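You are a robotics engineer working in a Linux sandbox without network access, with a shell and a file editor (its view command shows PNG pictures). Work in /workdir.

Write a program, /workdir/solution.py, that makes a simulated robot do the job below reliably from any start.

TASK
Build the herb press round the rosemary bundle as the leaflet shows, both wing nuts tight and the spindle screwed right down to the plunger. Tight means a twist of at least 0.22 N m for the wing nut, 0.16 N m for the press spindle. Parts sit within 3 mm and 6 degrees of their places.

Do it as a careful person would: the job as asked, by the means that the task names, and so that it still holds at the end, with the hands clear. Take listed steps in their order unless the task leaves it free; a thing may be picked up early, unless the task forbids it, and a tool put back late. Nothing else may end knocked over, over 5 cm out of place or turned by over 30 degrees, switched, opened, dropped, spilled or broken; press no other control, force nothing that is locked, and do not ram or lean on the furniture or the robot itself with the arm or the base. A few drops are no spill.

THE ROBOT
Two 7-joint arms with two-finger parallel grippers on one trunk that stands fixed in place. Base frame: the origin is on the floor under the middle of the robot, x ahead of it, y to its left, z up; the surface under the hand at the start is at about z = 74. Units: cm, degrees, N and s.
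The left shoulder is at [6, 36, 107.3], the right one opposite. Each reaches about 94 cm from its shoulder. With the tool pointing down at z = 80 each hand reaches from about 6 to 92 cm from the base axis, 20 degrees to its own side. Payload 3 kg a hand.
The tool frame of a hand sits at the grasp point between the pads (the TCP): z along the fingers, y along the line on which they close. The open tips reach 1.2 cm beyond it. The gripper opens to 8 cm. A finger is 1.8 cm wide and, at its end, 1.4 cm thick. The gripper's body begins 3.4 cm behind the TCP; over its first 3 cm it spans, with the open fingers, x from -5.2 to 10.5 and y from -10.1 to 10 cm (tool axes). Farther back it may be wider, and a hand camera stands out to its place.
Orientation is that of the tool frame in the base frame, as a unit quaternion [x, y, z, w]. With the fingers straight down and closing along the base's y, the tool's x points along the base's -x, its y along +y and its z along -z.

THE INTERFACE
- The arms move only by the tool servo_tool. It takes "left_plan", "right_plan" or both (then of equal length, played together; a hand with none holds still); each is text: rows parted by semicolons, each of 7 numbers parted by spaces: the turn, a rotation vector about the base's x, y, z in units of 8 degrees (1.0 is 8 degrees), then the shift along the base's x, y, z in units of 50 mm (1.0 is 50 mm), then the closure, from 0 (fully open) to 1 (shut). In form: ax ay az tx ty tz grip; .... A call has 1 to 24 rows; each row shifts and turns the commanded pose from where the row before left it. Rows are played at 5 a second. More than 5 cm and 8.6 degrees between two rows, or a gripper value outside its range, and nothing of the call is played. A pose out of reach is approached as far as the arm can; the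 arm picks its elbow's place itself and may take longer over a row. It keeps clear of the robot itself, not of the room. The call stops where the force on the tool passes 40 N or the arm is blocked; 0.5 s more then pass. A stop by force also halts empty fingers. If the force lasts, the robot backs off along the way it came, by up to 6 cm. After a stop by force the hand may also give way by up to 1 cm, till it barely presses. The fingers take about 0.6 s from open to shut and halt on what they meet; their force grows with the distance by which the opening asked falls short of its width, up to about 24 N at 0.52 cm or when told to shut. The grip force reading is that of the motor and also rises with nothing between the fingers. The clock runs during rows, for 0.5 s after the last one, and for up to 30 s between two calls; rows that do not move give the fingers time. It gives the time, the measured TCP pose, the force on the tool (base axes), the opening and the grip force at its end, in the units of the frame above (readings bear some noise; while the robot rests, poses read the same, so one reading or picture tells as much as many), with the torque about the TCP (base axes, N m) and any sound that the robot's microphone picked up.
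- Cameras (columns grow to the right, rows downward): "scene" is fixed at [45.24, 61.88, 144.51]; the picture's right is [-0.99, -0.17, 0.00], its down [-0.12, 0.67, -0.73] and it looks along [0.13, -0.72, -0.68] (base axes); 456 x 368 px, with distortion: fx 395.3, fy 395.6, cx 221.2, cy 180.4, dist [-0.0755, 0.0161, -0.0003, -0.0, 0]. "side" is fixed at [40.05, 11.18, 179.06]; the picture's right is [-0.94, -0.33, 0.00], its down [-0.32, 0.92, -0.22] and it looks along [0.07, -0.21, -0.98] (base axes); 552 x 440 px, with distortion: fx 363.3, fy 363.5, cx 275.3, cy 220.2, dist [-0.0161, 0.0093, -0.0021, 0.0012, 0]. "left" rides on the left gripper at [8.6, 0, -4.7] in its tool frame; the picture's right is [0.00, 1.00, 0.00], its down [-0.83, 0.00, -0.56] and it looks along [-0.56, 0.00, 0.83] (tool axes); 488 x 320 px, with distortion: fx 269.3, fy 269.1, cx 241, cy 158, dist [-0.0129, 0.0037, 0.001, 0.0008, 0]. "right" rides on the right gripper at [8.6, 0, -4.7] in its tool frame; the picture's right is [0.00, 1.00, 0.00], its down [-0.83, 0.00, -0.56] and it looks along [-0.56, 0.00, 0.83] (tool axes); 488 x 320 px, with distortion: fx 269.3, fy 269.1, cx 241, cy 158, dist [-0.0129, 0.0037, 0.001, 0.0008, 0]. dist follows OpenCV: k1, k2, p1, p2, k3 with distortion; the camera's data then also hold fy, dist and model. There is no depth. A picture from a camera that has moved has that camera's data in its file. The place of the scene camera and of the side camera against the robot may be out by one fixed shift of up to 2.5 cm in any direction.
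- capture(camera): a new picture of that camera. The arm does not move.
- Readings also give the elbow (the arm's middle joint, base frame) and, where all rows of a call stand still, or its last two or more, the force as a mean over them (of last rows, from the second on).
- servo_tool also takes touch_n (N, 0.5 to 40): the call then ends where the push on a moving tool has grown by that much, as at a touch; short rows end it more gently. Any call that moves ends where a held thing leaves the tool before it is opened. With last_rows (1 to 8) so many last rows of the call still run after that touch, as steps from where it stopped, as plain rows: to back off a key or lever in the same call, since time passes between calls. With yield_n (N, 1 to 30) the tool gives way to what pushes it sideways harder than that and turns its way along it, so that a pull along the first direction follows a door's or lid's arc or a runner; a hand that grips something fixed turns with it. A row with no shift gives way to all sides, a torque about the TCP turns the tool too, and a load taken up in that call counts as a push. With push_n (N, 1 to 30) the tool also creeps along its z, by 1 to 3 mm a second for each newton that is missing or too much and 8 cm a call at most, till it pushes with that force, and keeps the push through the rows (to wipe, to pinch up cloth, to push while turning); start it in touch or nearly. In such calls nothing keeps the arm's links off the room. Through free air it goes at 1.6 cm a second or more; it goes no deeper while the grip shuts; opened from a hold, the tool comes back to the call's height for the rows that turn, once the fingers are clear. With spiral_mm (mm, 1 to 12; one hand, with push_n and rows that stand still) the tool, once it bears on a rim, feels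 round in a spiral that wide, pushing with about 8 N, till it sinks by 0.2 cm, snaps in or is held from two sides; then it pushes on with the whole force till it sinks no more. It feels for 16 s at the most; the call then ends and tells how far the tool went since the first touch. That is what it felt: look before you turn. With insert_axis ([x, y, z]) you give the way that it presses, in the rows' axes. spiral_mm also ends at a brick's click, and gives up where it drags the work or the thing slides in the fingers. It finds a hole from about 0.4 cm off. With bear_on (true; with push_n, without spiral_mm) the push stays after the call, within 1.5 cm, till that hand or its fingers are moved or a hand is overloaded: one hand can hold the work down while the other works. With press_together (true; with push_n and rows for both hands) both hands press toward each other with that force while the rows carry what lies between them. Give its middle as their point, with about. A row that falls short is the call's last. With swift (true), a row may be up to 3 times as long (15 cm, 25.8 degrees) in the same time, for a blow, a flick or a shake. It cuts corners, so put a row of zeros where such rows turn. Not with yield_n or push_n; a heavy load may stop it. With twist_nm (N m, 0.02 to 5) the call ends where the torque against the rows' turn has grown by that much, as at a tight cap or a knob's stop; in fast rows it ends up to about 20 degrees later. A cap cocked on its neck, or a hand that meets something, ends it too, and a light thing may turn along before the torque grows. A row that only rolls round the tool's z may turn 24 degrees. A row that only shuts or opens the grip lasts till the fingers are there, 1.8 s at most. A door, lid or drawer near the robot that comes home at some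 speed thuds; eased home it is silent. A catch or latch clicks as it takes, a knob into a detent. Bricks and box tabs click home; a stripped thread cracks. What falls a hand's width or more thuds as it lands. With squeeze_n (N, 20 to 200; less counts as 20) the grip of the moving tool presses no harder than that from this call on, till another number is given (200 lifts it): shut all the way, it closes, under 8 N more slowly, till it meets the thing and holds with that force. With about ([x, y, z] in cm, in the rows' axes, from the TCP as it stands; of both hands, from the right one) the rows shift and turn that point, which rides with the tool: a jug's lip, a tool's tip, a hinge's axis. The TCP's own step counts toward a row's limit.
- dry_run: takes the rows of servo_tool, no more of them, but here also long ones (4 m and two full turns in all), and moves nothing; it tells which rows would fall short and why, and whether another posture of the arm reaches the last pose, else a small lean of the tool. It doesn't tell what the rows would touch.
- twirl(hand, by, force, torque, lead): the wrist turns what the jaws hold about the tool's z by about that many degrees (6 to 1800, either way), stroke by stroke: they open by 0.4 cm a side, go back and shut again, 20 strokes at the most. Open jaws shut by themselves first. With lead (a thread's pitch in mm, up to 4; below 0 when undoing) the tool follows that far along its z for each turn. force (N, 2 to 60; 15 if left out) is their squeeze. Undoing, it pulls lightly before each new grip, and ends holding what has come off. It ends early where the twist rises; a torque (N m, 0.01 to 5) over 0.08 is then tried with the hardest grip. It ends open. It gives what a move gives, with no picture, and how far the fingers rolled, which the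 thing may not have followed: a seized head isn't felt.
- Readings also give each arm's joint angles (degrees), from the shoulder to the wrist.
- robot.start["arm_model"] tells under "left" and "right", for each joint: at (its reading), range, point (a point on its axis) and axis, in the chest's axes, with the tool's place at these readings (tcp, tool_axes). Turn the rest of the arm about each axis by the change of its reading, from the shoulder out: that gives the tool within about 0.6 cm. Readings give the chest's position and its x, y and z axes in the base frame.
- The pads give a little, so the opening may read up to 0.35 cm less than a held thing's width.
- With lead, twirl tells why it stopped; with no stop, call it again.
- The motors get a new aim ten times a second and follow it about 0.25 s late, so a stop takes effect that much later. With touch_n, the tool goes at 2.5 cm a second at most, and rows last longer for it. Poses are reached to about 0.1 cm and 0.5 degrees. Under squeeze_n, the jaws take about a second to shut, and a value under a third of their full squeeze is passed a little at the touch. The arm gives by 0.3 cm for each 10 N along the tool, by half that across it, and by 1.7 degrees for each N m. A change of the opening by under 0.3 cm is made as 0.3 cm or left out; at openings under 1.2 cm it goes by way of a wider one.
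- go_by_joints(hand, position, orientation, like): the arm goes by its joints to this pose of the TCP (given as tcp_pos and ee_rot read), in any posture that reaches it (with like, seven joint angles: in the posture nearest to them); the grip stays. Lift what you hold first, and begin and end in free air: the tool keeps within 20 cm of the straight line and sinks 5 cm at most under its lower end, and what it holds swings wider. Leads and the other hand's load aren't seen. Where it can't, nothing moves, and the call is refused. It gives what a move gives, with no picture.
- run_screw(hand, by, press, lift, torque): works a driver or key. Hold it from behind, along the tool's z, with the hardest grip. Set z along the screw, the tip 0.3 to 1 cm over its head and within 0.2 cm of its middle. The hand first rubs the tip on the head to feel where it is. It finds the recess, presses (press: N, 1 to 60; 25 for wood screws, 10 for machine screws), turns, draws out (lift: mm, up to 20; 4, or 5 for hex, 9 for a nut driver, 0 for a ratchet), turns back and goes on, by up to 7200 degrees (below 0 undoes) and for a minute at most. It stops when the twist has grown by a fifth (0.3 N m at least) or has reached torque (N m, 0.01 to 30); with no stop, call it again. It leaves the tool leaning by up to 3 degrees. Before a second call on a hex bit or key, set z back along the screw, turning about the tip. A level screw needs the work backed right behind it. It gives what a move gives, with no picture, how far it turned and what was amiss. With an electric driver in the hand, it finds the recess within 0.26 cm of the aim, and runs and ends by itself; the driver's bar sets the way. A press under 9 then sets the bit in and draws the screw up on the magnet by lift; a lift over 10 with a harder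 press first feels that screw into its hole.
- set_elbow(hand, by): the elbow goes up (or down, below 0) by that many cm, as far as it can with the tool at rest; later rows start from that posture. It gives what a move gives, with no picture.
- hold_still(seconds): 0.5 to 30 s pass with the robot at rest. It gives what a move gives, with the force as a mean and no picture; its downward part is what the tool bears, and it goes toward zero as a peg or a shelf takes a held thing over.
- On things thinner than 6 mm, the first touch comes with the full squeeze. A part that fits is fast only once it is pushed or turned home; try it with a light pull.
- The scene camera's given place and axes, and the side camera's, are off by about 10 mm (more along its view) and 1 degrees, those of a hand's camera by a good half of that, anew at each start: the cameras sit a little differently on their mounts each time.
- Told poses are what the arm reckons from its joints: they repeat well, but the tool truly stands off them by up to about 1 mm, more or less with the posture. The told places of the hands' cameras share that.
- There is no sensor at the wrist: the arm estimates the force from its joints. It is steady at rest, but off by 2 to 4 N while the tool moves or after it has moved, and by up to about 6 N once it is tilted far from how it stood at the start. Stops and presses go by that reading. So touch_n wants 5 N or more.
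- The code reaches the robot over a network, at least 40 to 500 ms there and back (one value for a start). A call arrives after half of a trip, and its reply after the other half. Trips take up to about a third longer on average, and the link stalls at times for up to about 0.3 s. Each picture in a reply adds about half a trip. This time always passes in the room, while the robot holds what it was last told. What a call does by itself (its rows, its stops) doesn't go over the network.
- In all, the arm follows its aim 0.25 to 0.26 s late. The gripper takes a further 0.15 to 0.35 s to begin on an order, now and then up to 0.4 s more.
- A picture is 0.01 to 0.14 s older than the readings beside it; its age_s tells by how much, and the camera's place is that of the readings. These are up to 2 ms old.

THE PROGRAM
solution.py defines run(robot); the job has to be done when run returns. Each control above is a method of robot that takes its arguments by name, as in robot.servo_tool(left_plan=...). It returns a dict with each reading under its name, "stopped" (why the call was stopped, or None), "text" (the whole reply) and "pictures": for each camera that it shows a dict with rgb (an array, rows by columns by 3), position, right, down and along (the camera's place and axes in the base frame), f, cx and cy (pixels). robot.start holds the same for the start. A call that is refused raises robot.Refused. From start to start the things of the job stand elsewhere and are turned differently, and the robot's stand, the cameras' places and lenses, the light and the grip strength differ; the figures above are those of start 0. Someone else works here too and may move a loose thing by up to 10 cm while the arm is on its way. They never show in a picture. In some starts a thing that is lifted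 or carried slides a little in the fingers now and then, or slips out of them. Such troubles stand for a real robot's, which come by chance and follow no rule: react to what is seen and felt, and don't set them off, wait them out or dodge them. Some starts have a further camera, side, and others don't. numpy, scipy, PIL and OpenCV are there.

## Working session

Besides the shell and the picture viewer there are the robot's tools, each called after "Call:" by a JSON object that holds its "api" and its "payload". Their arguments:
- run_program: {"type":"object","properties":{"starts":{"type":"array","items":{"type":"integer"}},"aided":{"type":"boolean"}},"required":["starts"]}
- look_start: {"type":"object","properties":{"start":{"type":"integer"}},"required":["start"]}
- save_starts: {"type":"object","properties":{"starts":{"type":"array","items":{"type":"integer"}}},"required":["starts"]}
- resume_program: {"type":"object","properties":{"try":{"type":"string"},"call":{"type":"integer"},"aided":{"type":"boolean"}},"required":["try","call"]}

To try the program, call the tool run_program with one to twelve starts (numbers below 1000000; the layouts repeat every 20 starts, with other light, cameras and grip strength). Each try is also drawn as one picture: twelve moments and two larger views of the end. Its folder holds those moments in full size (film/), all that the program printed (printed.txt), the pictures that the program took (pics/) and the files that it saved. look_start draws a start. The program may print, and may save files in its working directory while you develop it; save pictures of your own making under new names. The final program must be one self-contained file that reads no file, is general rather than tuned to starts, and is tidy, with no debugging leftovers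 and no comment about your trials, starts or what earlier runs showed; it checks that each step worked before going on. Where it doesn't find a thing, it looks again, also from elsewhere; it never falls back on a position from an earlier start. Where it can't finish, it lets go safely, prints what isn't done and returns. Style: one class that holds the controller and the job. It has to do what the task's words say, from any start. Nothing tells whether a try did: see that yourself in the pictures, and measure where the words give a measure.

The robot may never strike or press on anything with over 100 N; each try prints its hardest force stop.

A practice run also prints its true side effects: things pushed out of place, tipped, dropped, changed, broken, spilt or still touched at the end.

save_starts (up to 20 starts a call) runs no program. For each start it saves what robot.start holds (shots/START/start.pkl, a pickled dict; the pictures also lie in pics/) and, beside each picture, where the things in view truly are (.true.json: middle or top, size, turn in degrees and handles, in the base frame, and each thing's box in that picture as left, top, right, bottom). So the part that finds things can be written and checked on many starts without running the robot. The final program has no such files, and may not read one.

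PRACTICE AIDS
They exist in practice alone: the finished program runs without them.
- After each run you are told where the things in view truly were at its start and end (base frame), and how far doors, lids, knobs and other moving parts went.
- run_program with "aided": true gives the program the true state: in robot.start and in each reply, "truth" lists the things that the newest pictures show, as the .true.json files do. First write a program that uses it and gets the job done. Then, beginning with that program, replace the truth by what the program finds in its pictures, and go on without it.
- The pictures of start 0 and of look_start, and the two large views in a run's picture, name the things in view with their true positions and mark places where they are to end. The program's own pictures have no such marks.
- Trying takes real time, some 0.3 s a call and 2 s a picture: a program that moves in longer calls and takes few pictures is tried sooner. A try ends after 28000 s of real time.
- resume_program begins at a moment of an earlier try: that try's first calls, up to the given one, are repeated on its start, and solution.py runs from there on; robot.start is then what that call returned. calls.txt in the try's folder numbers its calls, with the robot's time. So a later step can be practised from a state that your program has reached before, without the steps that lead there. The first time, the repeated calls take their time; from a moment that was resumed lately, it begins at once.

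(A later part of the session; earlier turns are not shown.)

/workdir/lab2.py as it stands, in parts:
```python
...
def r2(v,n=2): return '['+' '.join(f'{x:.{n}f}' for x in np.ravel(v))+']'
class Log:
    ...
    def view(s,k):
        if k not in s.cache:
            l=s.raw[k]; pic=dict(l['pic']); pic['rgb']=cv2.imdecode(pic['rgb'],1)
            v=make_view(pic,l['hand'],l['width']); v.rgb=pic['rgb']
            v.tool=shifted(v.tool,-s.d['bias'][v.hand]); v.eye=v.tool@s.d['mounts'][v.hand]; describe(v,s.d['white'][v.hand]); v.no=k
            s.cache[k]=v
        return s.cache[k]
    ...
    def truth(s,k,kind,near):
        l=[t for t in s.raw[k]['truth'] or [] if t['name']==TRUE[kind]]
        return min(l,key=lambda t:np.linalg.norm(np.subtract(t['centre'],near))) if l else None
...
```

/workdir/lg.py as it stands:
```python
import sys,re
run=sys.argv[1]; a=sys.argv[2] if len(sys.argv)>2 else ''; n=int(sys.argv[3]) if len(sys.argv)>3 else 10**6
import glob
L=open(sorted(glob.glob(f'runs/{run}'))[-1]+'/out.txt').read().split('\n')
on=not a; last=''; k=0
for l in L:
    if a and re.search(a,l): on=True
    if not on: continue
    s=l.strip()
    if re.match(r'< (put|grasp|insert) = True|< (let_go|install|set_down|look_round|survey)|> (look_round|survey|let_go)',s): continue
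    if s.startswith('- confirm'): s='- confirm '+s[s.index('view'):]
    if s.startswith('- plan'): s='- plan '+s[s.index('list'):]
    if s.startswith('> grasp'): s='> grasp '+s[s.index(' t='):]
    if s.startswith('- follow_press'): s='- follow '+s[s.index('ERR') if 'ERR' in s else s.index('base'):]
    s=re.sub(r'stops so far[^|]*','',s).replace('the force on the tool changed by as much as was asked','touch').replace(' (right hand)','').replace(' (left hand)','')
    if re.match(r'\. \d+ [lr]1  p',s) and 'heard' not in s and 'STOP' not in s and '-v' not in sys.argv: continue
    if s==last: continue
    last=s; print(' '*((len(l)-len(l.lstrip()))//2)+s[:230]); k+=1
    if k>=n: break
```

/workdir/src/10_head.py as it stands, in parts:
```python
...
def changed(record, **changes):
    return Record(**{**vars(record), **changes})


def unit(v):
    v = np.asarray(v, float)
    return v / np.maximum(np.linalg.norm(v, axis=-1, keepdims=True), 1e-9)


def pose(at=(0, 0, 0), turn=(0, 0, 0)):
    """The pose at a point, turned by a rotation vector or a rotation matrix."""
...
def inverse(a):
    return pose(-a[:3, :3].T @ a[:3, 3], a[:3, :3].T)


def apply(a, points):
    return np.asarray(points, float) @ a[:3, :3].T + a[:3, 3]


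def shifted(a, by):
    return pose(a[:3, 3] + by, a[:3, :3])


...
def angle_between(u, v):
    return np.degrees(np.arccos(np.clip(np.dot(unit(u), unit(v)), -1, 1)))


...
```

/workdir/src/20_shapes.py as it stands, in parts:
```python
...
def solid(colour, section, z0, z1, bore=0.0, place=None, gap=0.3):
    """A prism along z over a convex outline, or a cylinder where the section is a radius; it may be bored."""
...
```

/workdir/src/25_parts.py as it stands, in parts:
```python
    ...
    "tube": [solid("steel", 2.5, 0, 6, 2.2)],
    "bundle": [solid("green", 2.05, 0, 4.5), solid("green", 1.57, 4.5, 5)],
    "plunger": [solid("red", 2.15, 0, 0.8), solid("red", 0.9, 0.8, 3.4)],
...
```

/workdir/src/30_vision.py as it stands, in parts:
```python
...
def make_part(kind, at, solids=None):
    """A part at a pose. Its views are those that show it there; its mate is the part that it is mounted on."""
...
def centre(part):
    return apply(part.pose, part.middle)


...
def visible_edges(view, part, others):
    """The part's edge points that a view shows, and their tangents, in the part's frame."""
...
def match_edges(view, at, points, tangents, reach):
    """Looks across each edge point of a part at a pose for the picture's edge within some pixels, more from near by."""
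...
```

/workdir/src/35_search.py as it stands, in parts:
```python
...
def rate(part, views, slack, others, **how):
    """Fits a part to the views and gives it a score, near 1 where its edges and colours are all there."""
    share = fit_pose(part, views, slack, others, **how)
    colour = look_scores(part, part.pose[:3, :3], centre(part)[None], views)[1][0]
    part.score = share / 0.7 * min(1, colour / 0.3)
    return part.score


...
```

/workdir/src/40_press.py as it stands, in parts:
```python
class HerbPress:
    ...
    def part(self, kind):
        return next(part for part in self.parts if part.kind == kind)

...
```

View /workdir/v/a.png

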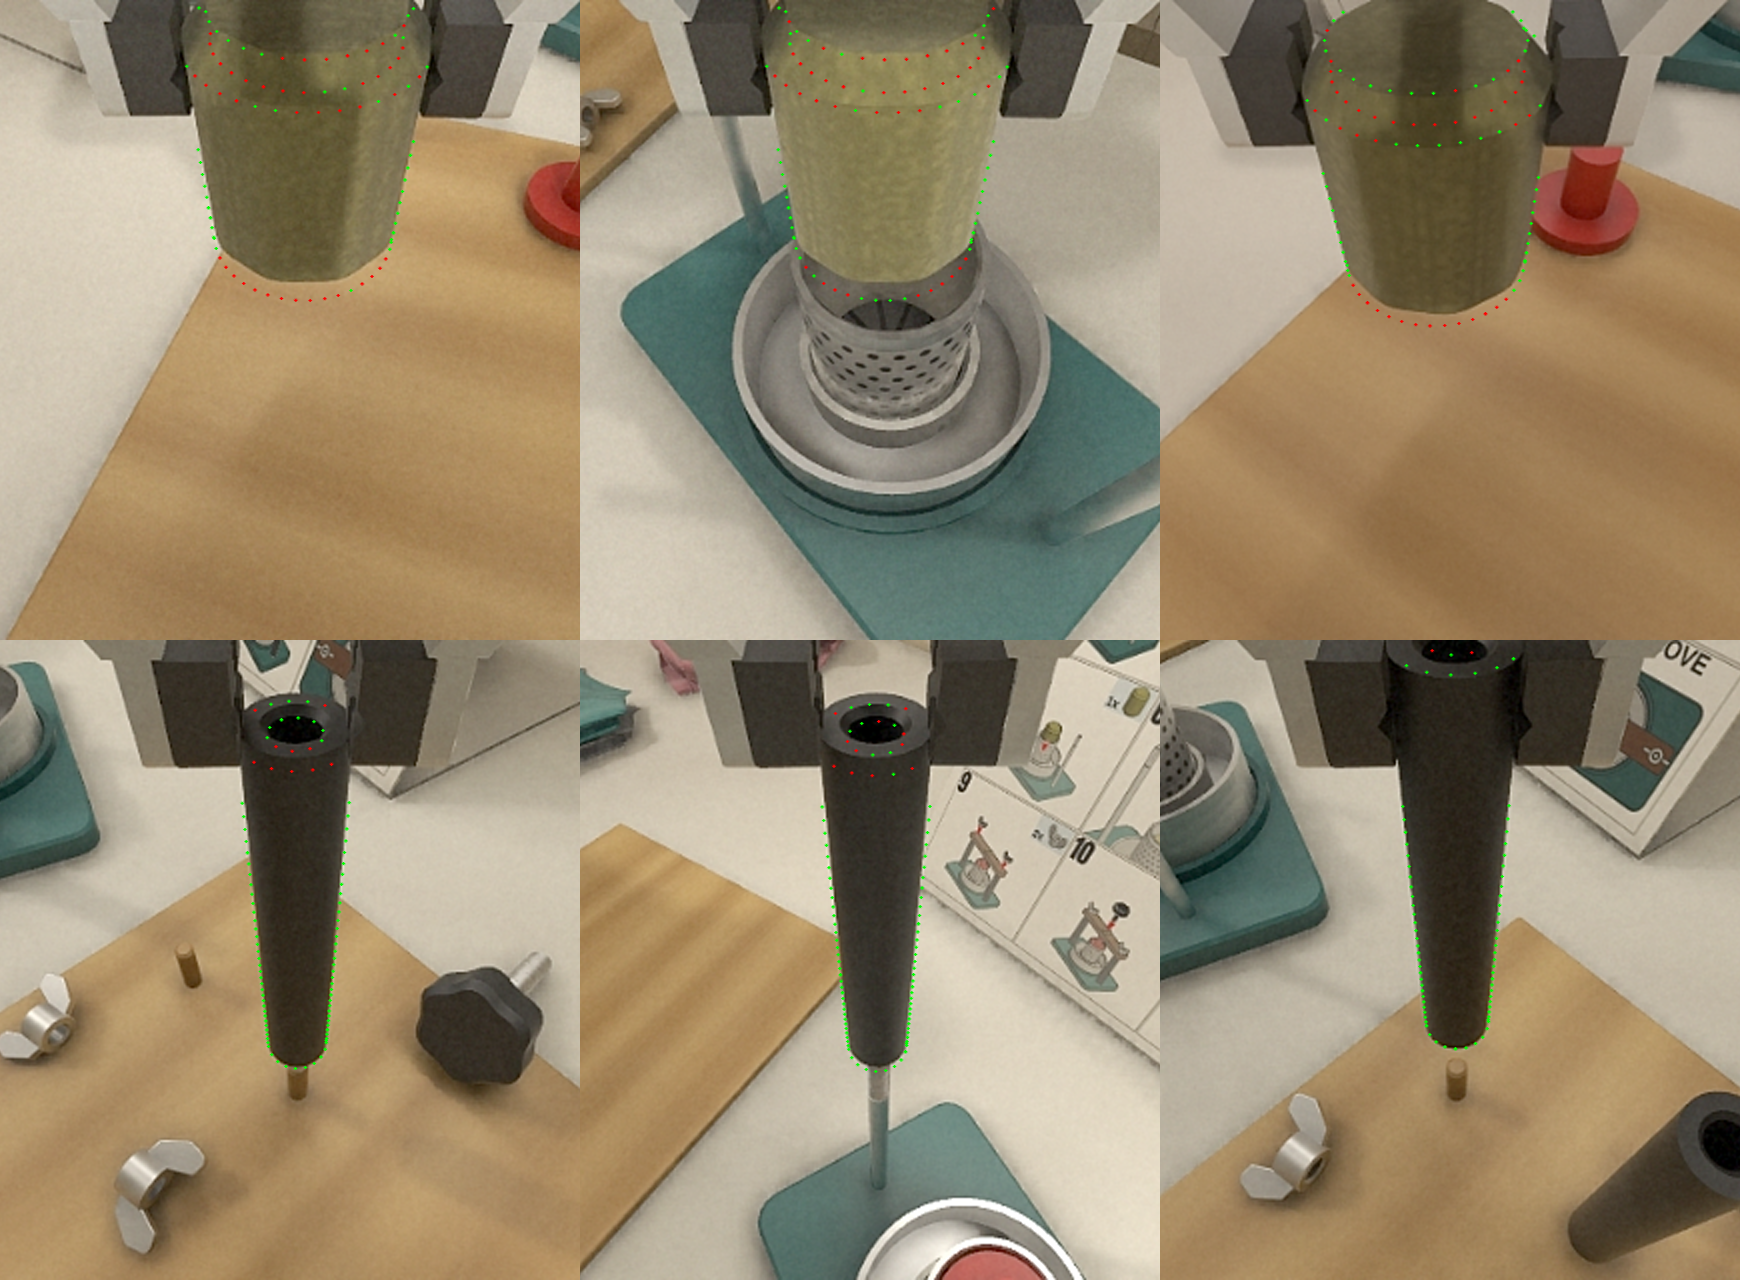

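```bash
cd /workdir && python - <<'EOF'
import re
s=open('src/25_parts.py').read()
s=s.replace('[solid("green", 2.05, 0, 4.5), solid("green", 1.57, 4.5, 5)]','[solid("green", 2.02, 0.5, 4.5), solid("green", 1.57, 0, 5)]')
open('src/25_parts.py','w').write(s)
EOF
cat > t11.py <<'EOF'
from lab2 import *
def ends(part,view,way):
    e=visible_edges(view,part,())
    if not len(e[0]): return 0
    m=match_edges(view,part.pose,*e,1); w=np.abs(unit(m.pull)@way)
    return m.met@w/max(w.sum(),5)
def measure(part,view,held):
    tool=view.tool; at=tool@held
    down=unit(-Z+tool[:3,1]*tool[2,1])
    snug=(0.05,0.05,0.12,0.2,0.3,1.5)
    trials=[changed(part,pose=shifted(at,down*s)) for s in np.arange(-0.5,2.1,0.25)]
    sc=[rate(t,[view],snug,(),axes=tool,reaches=(2,1.5,1))*0.5+ends(t,view,down) for t in trials]
    best=trials[int(np.argmax(sc))]
    free=changed(best); rate(free,[view],(0.25,0.05,0.25,1.5,6,1.5),(),axes=tool)
    return best,free,sc
for run in sys.argv[1:]:
    L=Log(run); print(run); last=-5
    for k,l in enumerate(L.raw):
        if l['held']:
            kind,held=l['held']; v=L.view(k)
            if k!=last+1: base=held
            last=k
            if kind not in ('bundle','sleeve'): continue
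            p=make_part(kind,v.tool@base); t=L.truth(k,kind,centre(p)); t0=time.time()
            best,free,sc=measure(p,v,base); tc=apply(inverse(v.tool),t['centre']); e=lambda q:r2(apply(inverse(v.tool),centre(q))-tc)
            print(k,kind,'prior',e(p),'best',e(best),'%.2f'%best.score,'free',e(free),'%.2f'%free.score,'sw %.1f'%angle_between(free.pose[:3,2],p.pose[:3,2]),r2(np.array(sc)*100,0),round(time.time()-t0,1))
EOF
python t11.py 016_start0 016_start2 016_start5
```

```text
016_start0
36 bundle prior [-0.04 -0.03 -0.00] best [-0.03 -0.05 -0.07] 1.01 free [-0.05 -0.05 -0.05] 1.03 sw 0.4 [57 101 106 63 46 48 34 41 41 39 36] 0.1
37 bundle prior [-0.02 0.01 -0.06] best [-0.01 0.01 -0.14] 1.00 free [-0.03 0.01 -0.11] 1.02 sw 0.6 [56 110 114 62 50 62 52 54 52 61 54] 0.1
44 sleeve prior [0.03 -0.01 0.07] best [0.00 0.01 0.12] 1.37 free [-0.02 0.01 0.15] 1.36 sw 0.1 [105 144 145 125 86 87 76 59 62 66 70] 0.0
45 sleeve prior [-0.15 0.03 1.76] best [-0.12 0.05 1.76] 1.12 free [-0.04 0.05 1.81] 1.11 sw 1.4 [73 74 78 75 66 64 71 63 62 62 67] 0.0
48 sleeve prior [-0.11 0.06 3.07] best [-0.11 0.06 2.51] 0.97 free [-0.08 0.06 2.45] 1.03 sw 1.4 [62 53 51 55 51 52 50 44 54 54 52] 0.1
49 sleeve prior [-0.12 0.06 3.09] best [-0.09 0.05 2.58] 0.98 free [-0.08 0.05 2.61] 0.97 sw 0.5 [69 64 54 49 54 48 48 47 51 55 54] 0.1
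52 sleeve prior [0.20 0.01 -1.43] best [0.15 0.01 -0.12] 1.23 free [-0.00 0.01 0.04] 1.31 sw 1.4 [73 88 84 87 102 73 96 125 108 95 79] 0.1
53 sleeve prior [0.24 0.03 -1.37] best [0.24 0.02 -0.07] 1.23 free [0.04 0.02 0.09] 1.32 sw 1.4 [86 98 68 84 88 83 95 131 106 91 78] 0.0
54 sleeve prior [0.04 0.10 -0.99] best [0.10 0.09 -0.20] 1.13 free [0.04 0.09 0.05] 1.31 sw 3.6 [84 89 97 90 92 106 100 99 99 96 92] 0.0
016_start2
40 bundle prior [-0.08 0.06 -0.04] best [-0.03 0.06 -0.00] 0.99 free [0.02 0.06 -0.05] 1.03 sw 0.1 [36 68 116 117 43 37 41 33 31 33 40] 0.1
41 bundle prior [-0.06 -0.05 -0.04] best [0.01 -0.05 -0.03] 1.01 free [0.05 -0.05 -0.06] 1.04 sw 0.1 [39 64 113 110 44 41 45 40 54 55 53] 0.1
48 sleeve prior [0.03 0.00 0.02] best [-0.01 0.04 -0.01] 1.29 free [-0.04 0.04 -0.01] 1.31 sw 0.2 [113 107 136 84 64 81 70 52 56 61 59] 0.1
49 sleeve prior [0.05 0.02 0.11] best [-0.02 0.05 0.11] 1.29 free [-0.13 0.04 0.20] 1.34 sw 0.8 [106 112 136 92 66 82 69 61 53 61 54] 0.1
52 sleeve prior [-0.02 -0.03 0.09] best [-0.06 -0.04 0.09] 1.31 free [-0.15 -0.04 0.18] 1.33 sw 0.7 [106 118 133 84 73 73 62 56 53 55 53] 0.1
53 sleeve prior [0.02 -0.00 0.13] best [-0.03 -0.01 0.13] 1.19 free [-0.11 -0.01 0.19] 1.23 sw 0.5 [86 103 126 79 60 76 67 56 62 58 62] 0.1
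56 sleeve prior [0.08 0.04 0.01] best [0.01 0.03 0.04] 1.31 free [-0.09 0.03 0.14] 1.33 sw 0.3 [109 116 133 94 79 77 66 57 53 56 53] 0.1
57 sleeve prior [-0.04 0.10 0.07] best [-0.11 0.09 0.11] 1.29 free [-0.19 0.09 0.19] 1.33 sw 0.1 [119 121 126 89 80 78 64 58 53 55 53] 0.0
016_start5
32 bundle prior [-0.08 0.01 -0.04] best [-0.06 0.02 -0.06] 1.09 free [-0.05 0.02 -0.08] 1.08 sw 0.5 [49 120 127 117 40 31 34 32 29 29 35] 0.1
33 bundle prior [-0.05 -0.01 -0.00] best [-0.04 -0.00 -0.03] 1.09 free [-0.02 -0.00 -0.05] 1.07 sw 0.5 [43 117 125 117 39 38 43 36 38 37 54] 0.1
40 sleeve prior [0.05 0.00 -0.01] best [0.01 -0.01 0.02] 1.27 free [-0.05 -0.01 0.09] 1.30 sw 0.1 [95 111 123 121 76 70 67 56 56 58 58] 0.1
41 sleeve prior [-0.01 0.01 0.04] best [-0.04 -0.00 0.06] 1.26 free [-0.07 -0.00 0.10] 1.28 sw 0.3 [103 106 120 119 78 74 62 59 56 57 60] 0.1
44 sleeve prior [-0.15 0.03 0.15] best [-0.16 0.00 0.13] 1.31 free [-0.18 0.00 0.15] 1.33 sw 0.3 [91 104 132 90 74 69 55 55 57 60 55] 0.1
45 sleeve prior [-0.11 -0.03 0.14] best [-0.12 -0.05 0.11] 1.31 free [-0.22 -0.05 0.19] 1.33 sw 0.9 [95 107 141 95 77 85 73 58 51 54 59] 0.0
48 sleeve prior [0.00 -0.03 0.03] best [-0.03 -0.00 0.02] 1.31 free [-0.07 -0.01 0.05] 1.31 sw 0.3 [110 120 136 112 80 79 70 58 56 55 62] 0.1
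49 sleeve prior [-0.03 -0.06 0.01] best [-0.06 -0.04 0.02] 1.28 free [-0.12 -0.04 0.07] 1.29 sw 0.3 [113 121 134 97 81 82 70 59 64 55 51] 0.1
```

```bash
cd /workdir && cat dump.py; ls shots | head -30; python - <<'EOF'
import json,glob
print(open(glob.glob('/workdir/shots/7/pics/*scene*.true.json')[0]).read()[:700])
EOF
```

```text
import json,glob,pickle,os
for s in range(20):
    d=pickle.load(open(f'shots/{s}/start.pkl','rb'))
    th={}
    for f in sorted(glob.glob(f'shots/{s}/pics/*.true.json')):
        for t in json.load(open(f))['things']:
            th[(t['name'],tuple(t['centre']))]=t
    print('==',s,list(d['pictures']),d['left_tcp_pos'],d['right_tcp_pos'],d['chest position'],d['chest axes'][0], d['pictures']['scene']['position'], d['pictures']['scene']['rgb'].shape, d['pictures']['left']['rgb'].shape, d['pictures']['left']['f'])
    print('   '+'; '.join(f"{t['name'].split()[-1]} {t['centre'][0]:.0f},{t['centre'][1]:.0f},{t['centre'][2]:.1f} y{t['yaw']:.0f}"+(f" t{t['tilt']}" if t['tilt'] else '') for k,t in sorted(th.items())))
0
1
10
11
12
13
14
15
16
17
18
19
2
3
4
5
6
7
8
9
{"time_s": 0.0, "things": [{"name": "press base", "centre": [70.0, 1.5, 81.5], "size": [20.0, 12.8, 15.0], "yaw": -156.0, "tilt": 0, "foot_top_z": [74.0, 89.0], "box": [190, 132, 270, 214]}, {"name": "drip pan", "centre": [57.9, 27.9, 76.4], "size": [10.2, 10.2, 3.2], "yaw": 33.0, "tilt": 0, "foot_top_z": [74.8, 78.0], "box": [169, 113, 190, 140]}, {"name": "drain disc", "centre": [77.0, 35.9, 75.8], "size": [6.0, 6.0, 2.1], "yaw": 119.0, "tilt": 0, "foot_top_z": [74.8, 76.9], "box": [216, 98, 233, 113]}, {"name": "sieve tube", "centre": [83.6, 24.0, 77.8], "size": [5.0, 5.0, 6.0], "yaw": 109.0, "tilt": 0, "foot_top_z": [74.8, 80.8], "box": [245, 107, 262, 130]}, {"name": "rosemary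 bundle", 
```

```bash
cd /workdir && python lg.py 016_start2 'install disc' 75 | cut -c1-200 | grep -v "follow\|{'touch_n': 9}\|squeeze" | awk '!/unreachable/ || c++<3'; grep -h -m2 "fall short" -r runs/0*/calls.txt runs/01[2-5]*/printed.txt | head -5 | cut -c1-400
```

```text
> install disc [61.08 45.35 75.75] tilt 0.0 sc 1.12 ERR [-0.02 -0.05 -0.05] ttilt 0 yaw -9/11 on pan [0.0 0.0 0.4] t=100.3 n=46
 - plan list82 = way(l [61.1 45.3 76.9] lean 0 roll -49 str 48 glean 0 at [0.0 0.0 2.2] cost 0.0)
 > grasp  t=100.3 n=48
  - confirm view20 = True disc [61.10 45.35 75.75] tilt 0.0 sc 1.12 ERR [-0.00 -0.05 -0.05] ttilt 0 yaw -10/11 rate 1.19
 - measure_load view21 = True disc [61.14 45.28 81.79] tilt 1.5 sc 1.12 ERR [0.04 -0.12 -0.11] ttilt 0 yaw -10/11 held [-0.05 -0.00 2.16] ax [0.03 -0.00 -1.00] x [-0.25 0.97 -0.01] [0.95, 0.95]
 > put on pan [0.0 0.0 0.4] t=113.4 n=55
 < put = False
 > set_down t=113.4 n=55
  > put on left board [9.0 -7.0 0.8] t=113.4 n=55
   - measure_load view22 = True disc [58.72 45.24 77.38] tilt 1.1 sc 1.12 ERR [0.02 -0.06 -0.02] ttilt 2 yaw -0/20 held [0.00 0.01 2.11] ax [0.01 -0.01 -1.00] x [-0.25 0.97 -0.01] [0.95, 0.95]
   > insert left [58.80 45.15 76.91] on left board [9.0 -7.0 0.8] t=117.7 n=59
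     . 60 l5 {'touch_n': 6} p=[58.88, 45.18, 76.87] F=[2.1, 0.8, 3.3] M=0.0 w=5.89 g=33.8 q7=-52.9
    - lower left 76.91 = -0.04
   - confirm view23 = True disc [58.50 45.08 75.83] tilt 0.0 sc 1.12 ERR [-0.00 -0.02 0.03] ttilt 0 yaw -1/20 rate 1.19
 - plan list81 = way(l [58.5 45.1 77.0] lean 0 roll -40 str 46 glean 0 at [0.0 0.0 2.2] cost 0.0)
 > grasp  t=123.9 n=66
  - confirm view24 = True disc [58.48 45.09 75.82] tilt 0.0 sc 1.00 ERR [-0.02 -0.01 0.02] ttilt 0 yaw -1/20 rate 1.18
 - measure_load view25 = True disc [58.52 45.09 81.83] tilt 0.8 sc 1.00 ERR [0.02 -0.11 -0.07] ttilt 0 yaw -1/20 held [0.02 0.01 2.15] ax [0.01 -0.01 -1.00] x [-0.26 0.97 -0.01] [0.94, 0.94]
 > put on pan [0.0 0.0 0.4] t=135.2 n=73
 < put = False
 > set_down t=135.2 n=73
  > put on left board [9.0 -7.0 0.8] t=135.2 n=73
   - measure_load view26 = True disc [58.78 45.16 77.34] tilt 0.5 sc 1.00 ERR [-0.02 -0.04 -0.06] ttilt 1 yaw -0/21 held [0.01 0.01 2.16] ax [0.02 -0.01 -1.00] x [-0.25 0.97 -0.02] [0.95, 0.95]
   > insert left [58.81 45.13 76.96] on left board [9.0 -7.0 0.8] t=139.1 n=77
     . 78 l5 {'touch_n': 6} p=[58.82, 45.22, 76.98] F=[1.0, 1.3, 2.2] M=-0.07 w=5.88 g=34.0 q7=-53.1
    - lower left 76.96 = 0.02
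   - confirm view27 = True disc [58.78 45.25 75.81] tilt 0.0 sc 1.00 ERR [-0.02 -0.05 0.01] ttilt 0 yaw -0/21 rate 1.2
 - plan list81 = way(l [58.8 45.2 77.0] lean 0 roll -40 str 46 glean 0 at [0.0 0.0 2.2] cost 0.0)
 > grasp  t=145.1 n=84
  - confirm view28 = True disc [58.78 45.25 75.82] tilt 0.0 sc 1.00 ERR [-0.02 -0.05 0.02] ttilt 0 yaw 1/21 rate 1.19
 - measure_load view29 = True disc [58.74 45.24 81.80] tilt 0.8 sc 1.00 ERR [0.04 -0.06 0.00] ttilt 0 yaw 1/21 held [0.01 -0.00 2.15] ax [0.01 -0.00 -1.00] x [-0.26 0.97 -0.01] [0.92, 0.92]
 > put on pan [0.0 0.0 0.4] t=156.1 n=91
  - measure_load view30 = True disc [59.23 6.86 81.41] tilt 1.0 sc 1.00 ERR [0.03 -0.04 0.01] ttilt 1 yaw 61/80 held [0.04 -0.01 2.14] ax [0.00 0.01 -1.00] x [-0.25 0.97 0.01] [0.96, 0.96]
  - confirm view30 = True pan [59.15 6.85 77.20] tilt 0.0 sc 1.00 ERR [0.05 -0.05 -0.00] ttilt 0 yaw -15/104 rate 1.23
  > insert left [59.19 6.84 78.14] on pan [0.0 0.0 0.4] t=162.4 n=95
    . 96 l17 {'touch_n': 6} p=[59.14, 6.89, 78.13] F=[1.1, -0.1, 3.4] M=-0.11 w=5.9 g=33.5 q7=38.0
   - lower left 78.14 = -0.01
  - confirm view31 = True disc [59.17 6.84 77.01] tilt 0.0 sc 1.00 ERR [0.07 -0.06 0.01] ttilt 0 yaw 61/79 rate 1.18
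> install tube [52.53 36.11 77.74] tilt 0.0 sc 0.95 ERR [0.03 -0.09 -0.06] ttilt 0 yaw 17/-72 on disc [0.0 0.0 1.2] t=171.5 n=100
 - plan list158 = way(l [52.5 36.1 80.1] lean 0 roll 2 str 38 glean 0 at [0.0 0.0 5.4] cost 0.0)
 > grasp  t=171.5 n=102
  - confirm view32 = True tube [52.53 36.13 77.75] tilt 0.0 sc 0.95 ERR [0.03 -0.07 -0.05] ttilt 0 yaw 18/-72 rate 0.57
 - measure_load view33 = True tube [52.55 36.12 83.71] tilt 0.2 sc 0.95 ERR [0.05 -0.08 -0.09] ttilt 0 yaw 18/-72 held [0.01 0.01 5.47] ax [-0.00 0.00 -1.00] x [-0.50 0.87 0.00] [1.21, 1.21]
 > put on disc [0.0 0.0 1.2] t=184.7 n=109
  - measure_load view34 = True tube [59.22 6.84 82.55] tilt 0.3 sc 0.95 ERR [0.12 -0.06 -0.15] ttilt 0 yaw 31/-60 held [0.00 -0.02 5.48] ax [-0.00 0.00 -1.00] x [-0.50 0.87 0.00] [1.11, 1.11]
  - confirm view34 = True disc [59.15 6.85 77.05] tilt 0.0 sc 1.00 ERR [0.05 -0.05 0.05] ttilt 0 yaw 61/79 rate 1.11
  > insert left [59.13 6.86 82.68] on disc [0.0 0.0 1.2] t=189.8 n=113
    . 114 l11 {'touch_n': 6} p=[59.09, 6.88, 82.58] F=[1.3, 0.5, 2.3] M=0.0 w=4.94 g=34.0 q7=23.1
   - lower left 82.68 = -0.10
  - confirm view35 = True tube [59.07 6.89 80.18] tilt 0.0 sc 0.95 ERR [-0.03 -0.01 -0.02] ttilt 0 yaw 25/-60 rate 1.14
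> install bundle [61.43 36.12 77.30] tilt 0.0 sc 0.75 ERR [0.03 -0.08 -0.00] ttilt 0 yaw -9/-134 on tube [0.0 0.0 0.0] t=197.6 n=118
 > find bundle [61.43 36.12 77.30] tilt 0.0 sc 0.75 ERR [0.03 -0.08 -0.00] ttilt 0 yaw -9/-134 t=197.6 n=118
  > look_closer bundle [61.43 36.12 77.30] tilt 0.0 sc 0.75 ERR [0.03 -0.08 -0.00] ttilt 0 yaw -9/-134 list13 t=197.6 n=118
  < look_closer = bundle [61.44 36.17 77.28] tilt 0.6 sc 0.87 ERR [0.04 -0.03 -0.02] ttilt 0 yaw 3/-134
 < find = None bundle [61.44 36.18 77.29] tilt 0.0 sc 1.00 ERR [0.04 -0.02 -0.01] ttilt 0 yaw -1/-134
 - plan list144 = way(l [61.4 36.2 79.4] lean 0 roll -2 str 47 glean 0 at [0.0 0.0 4.6] cost 0.0)
 > grasp  t=207.9 n=126
  - confirm view39 = True bundle [61.44 36.18 77.29] tilt 0.0 sc 1.00 ERR [0.04 -0.02 -0.01] ttilt 0 yaw -10/-134 rate 0.85
```

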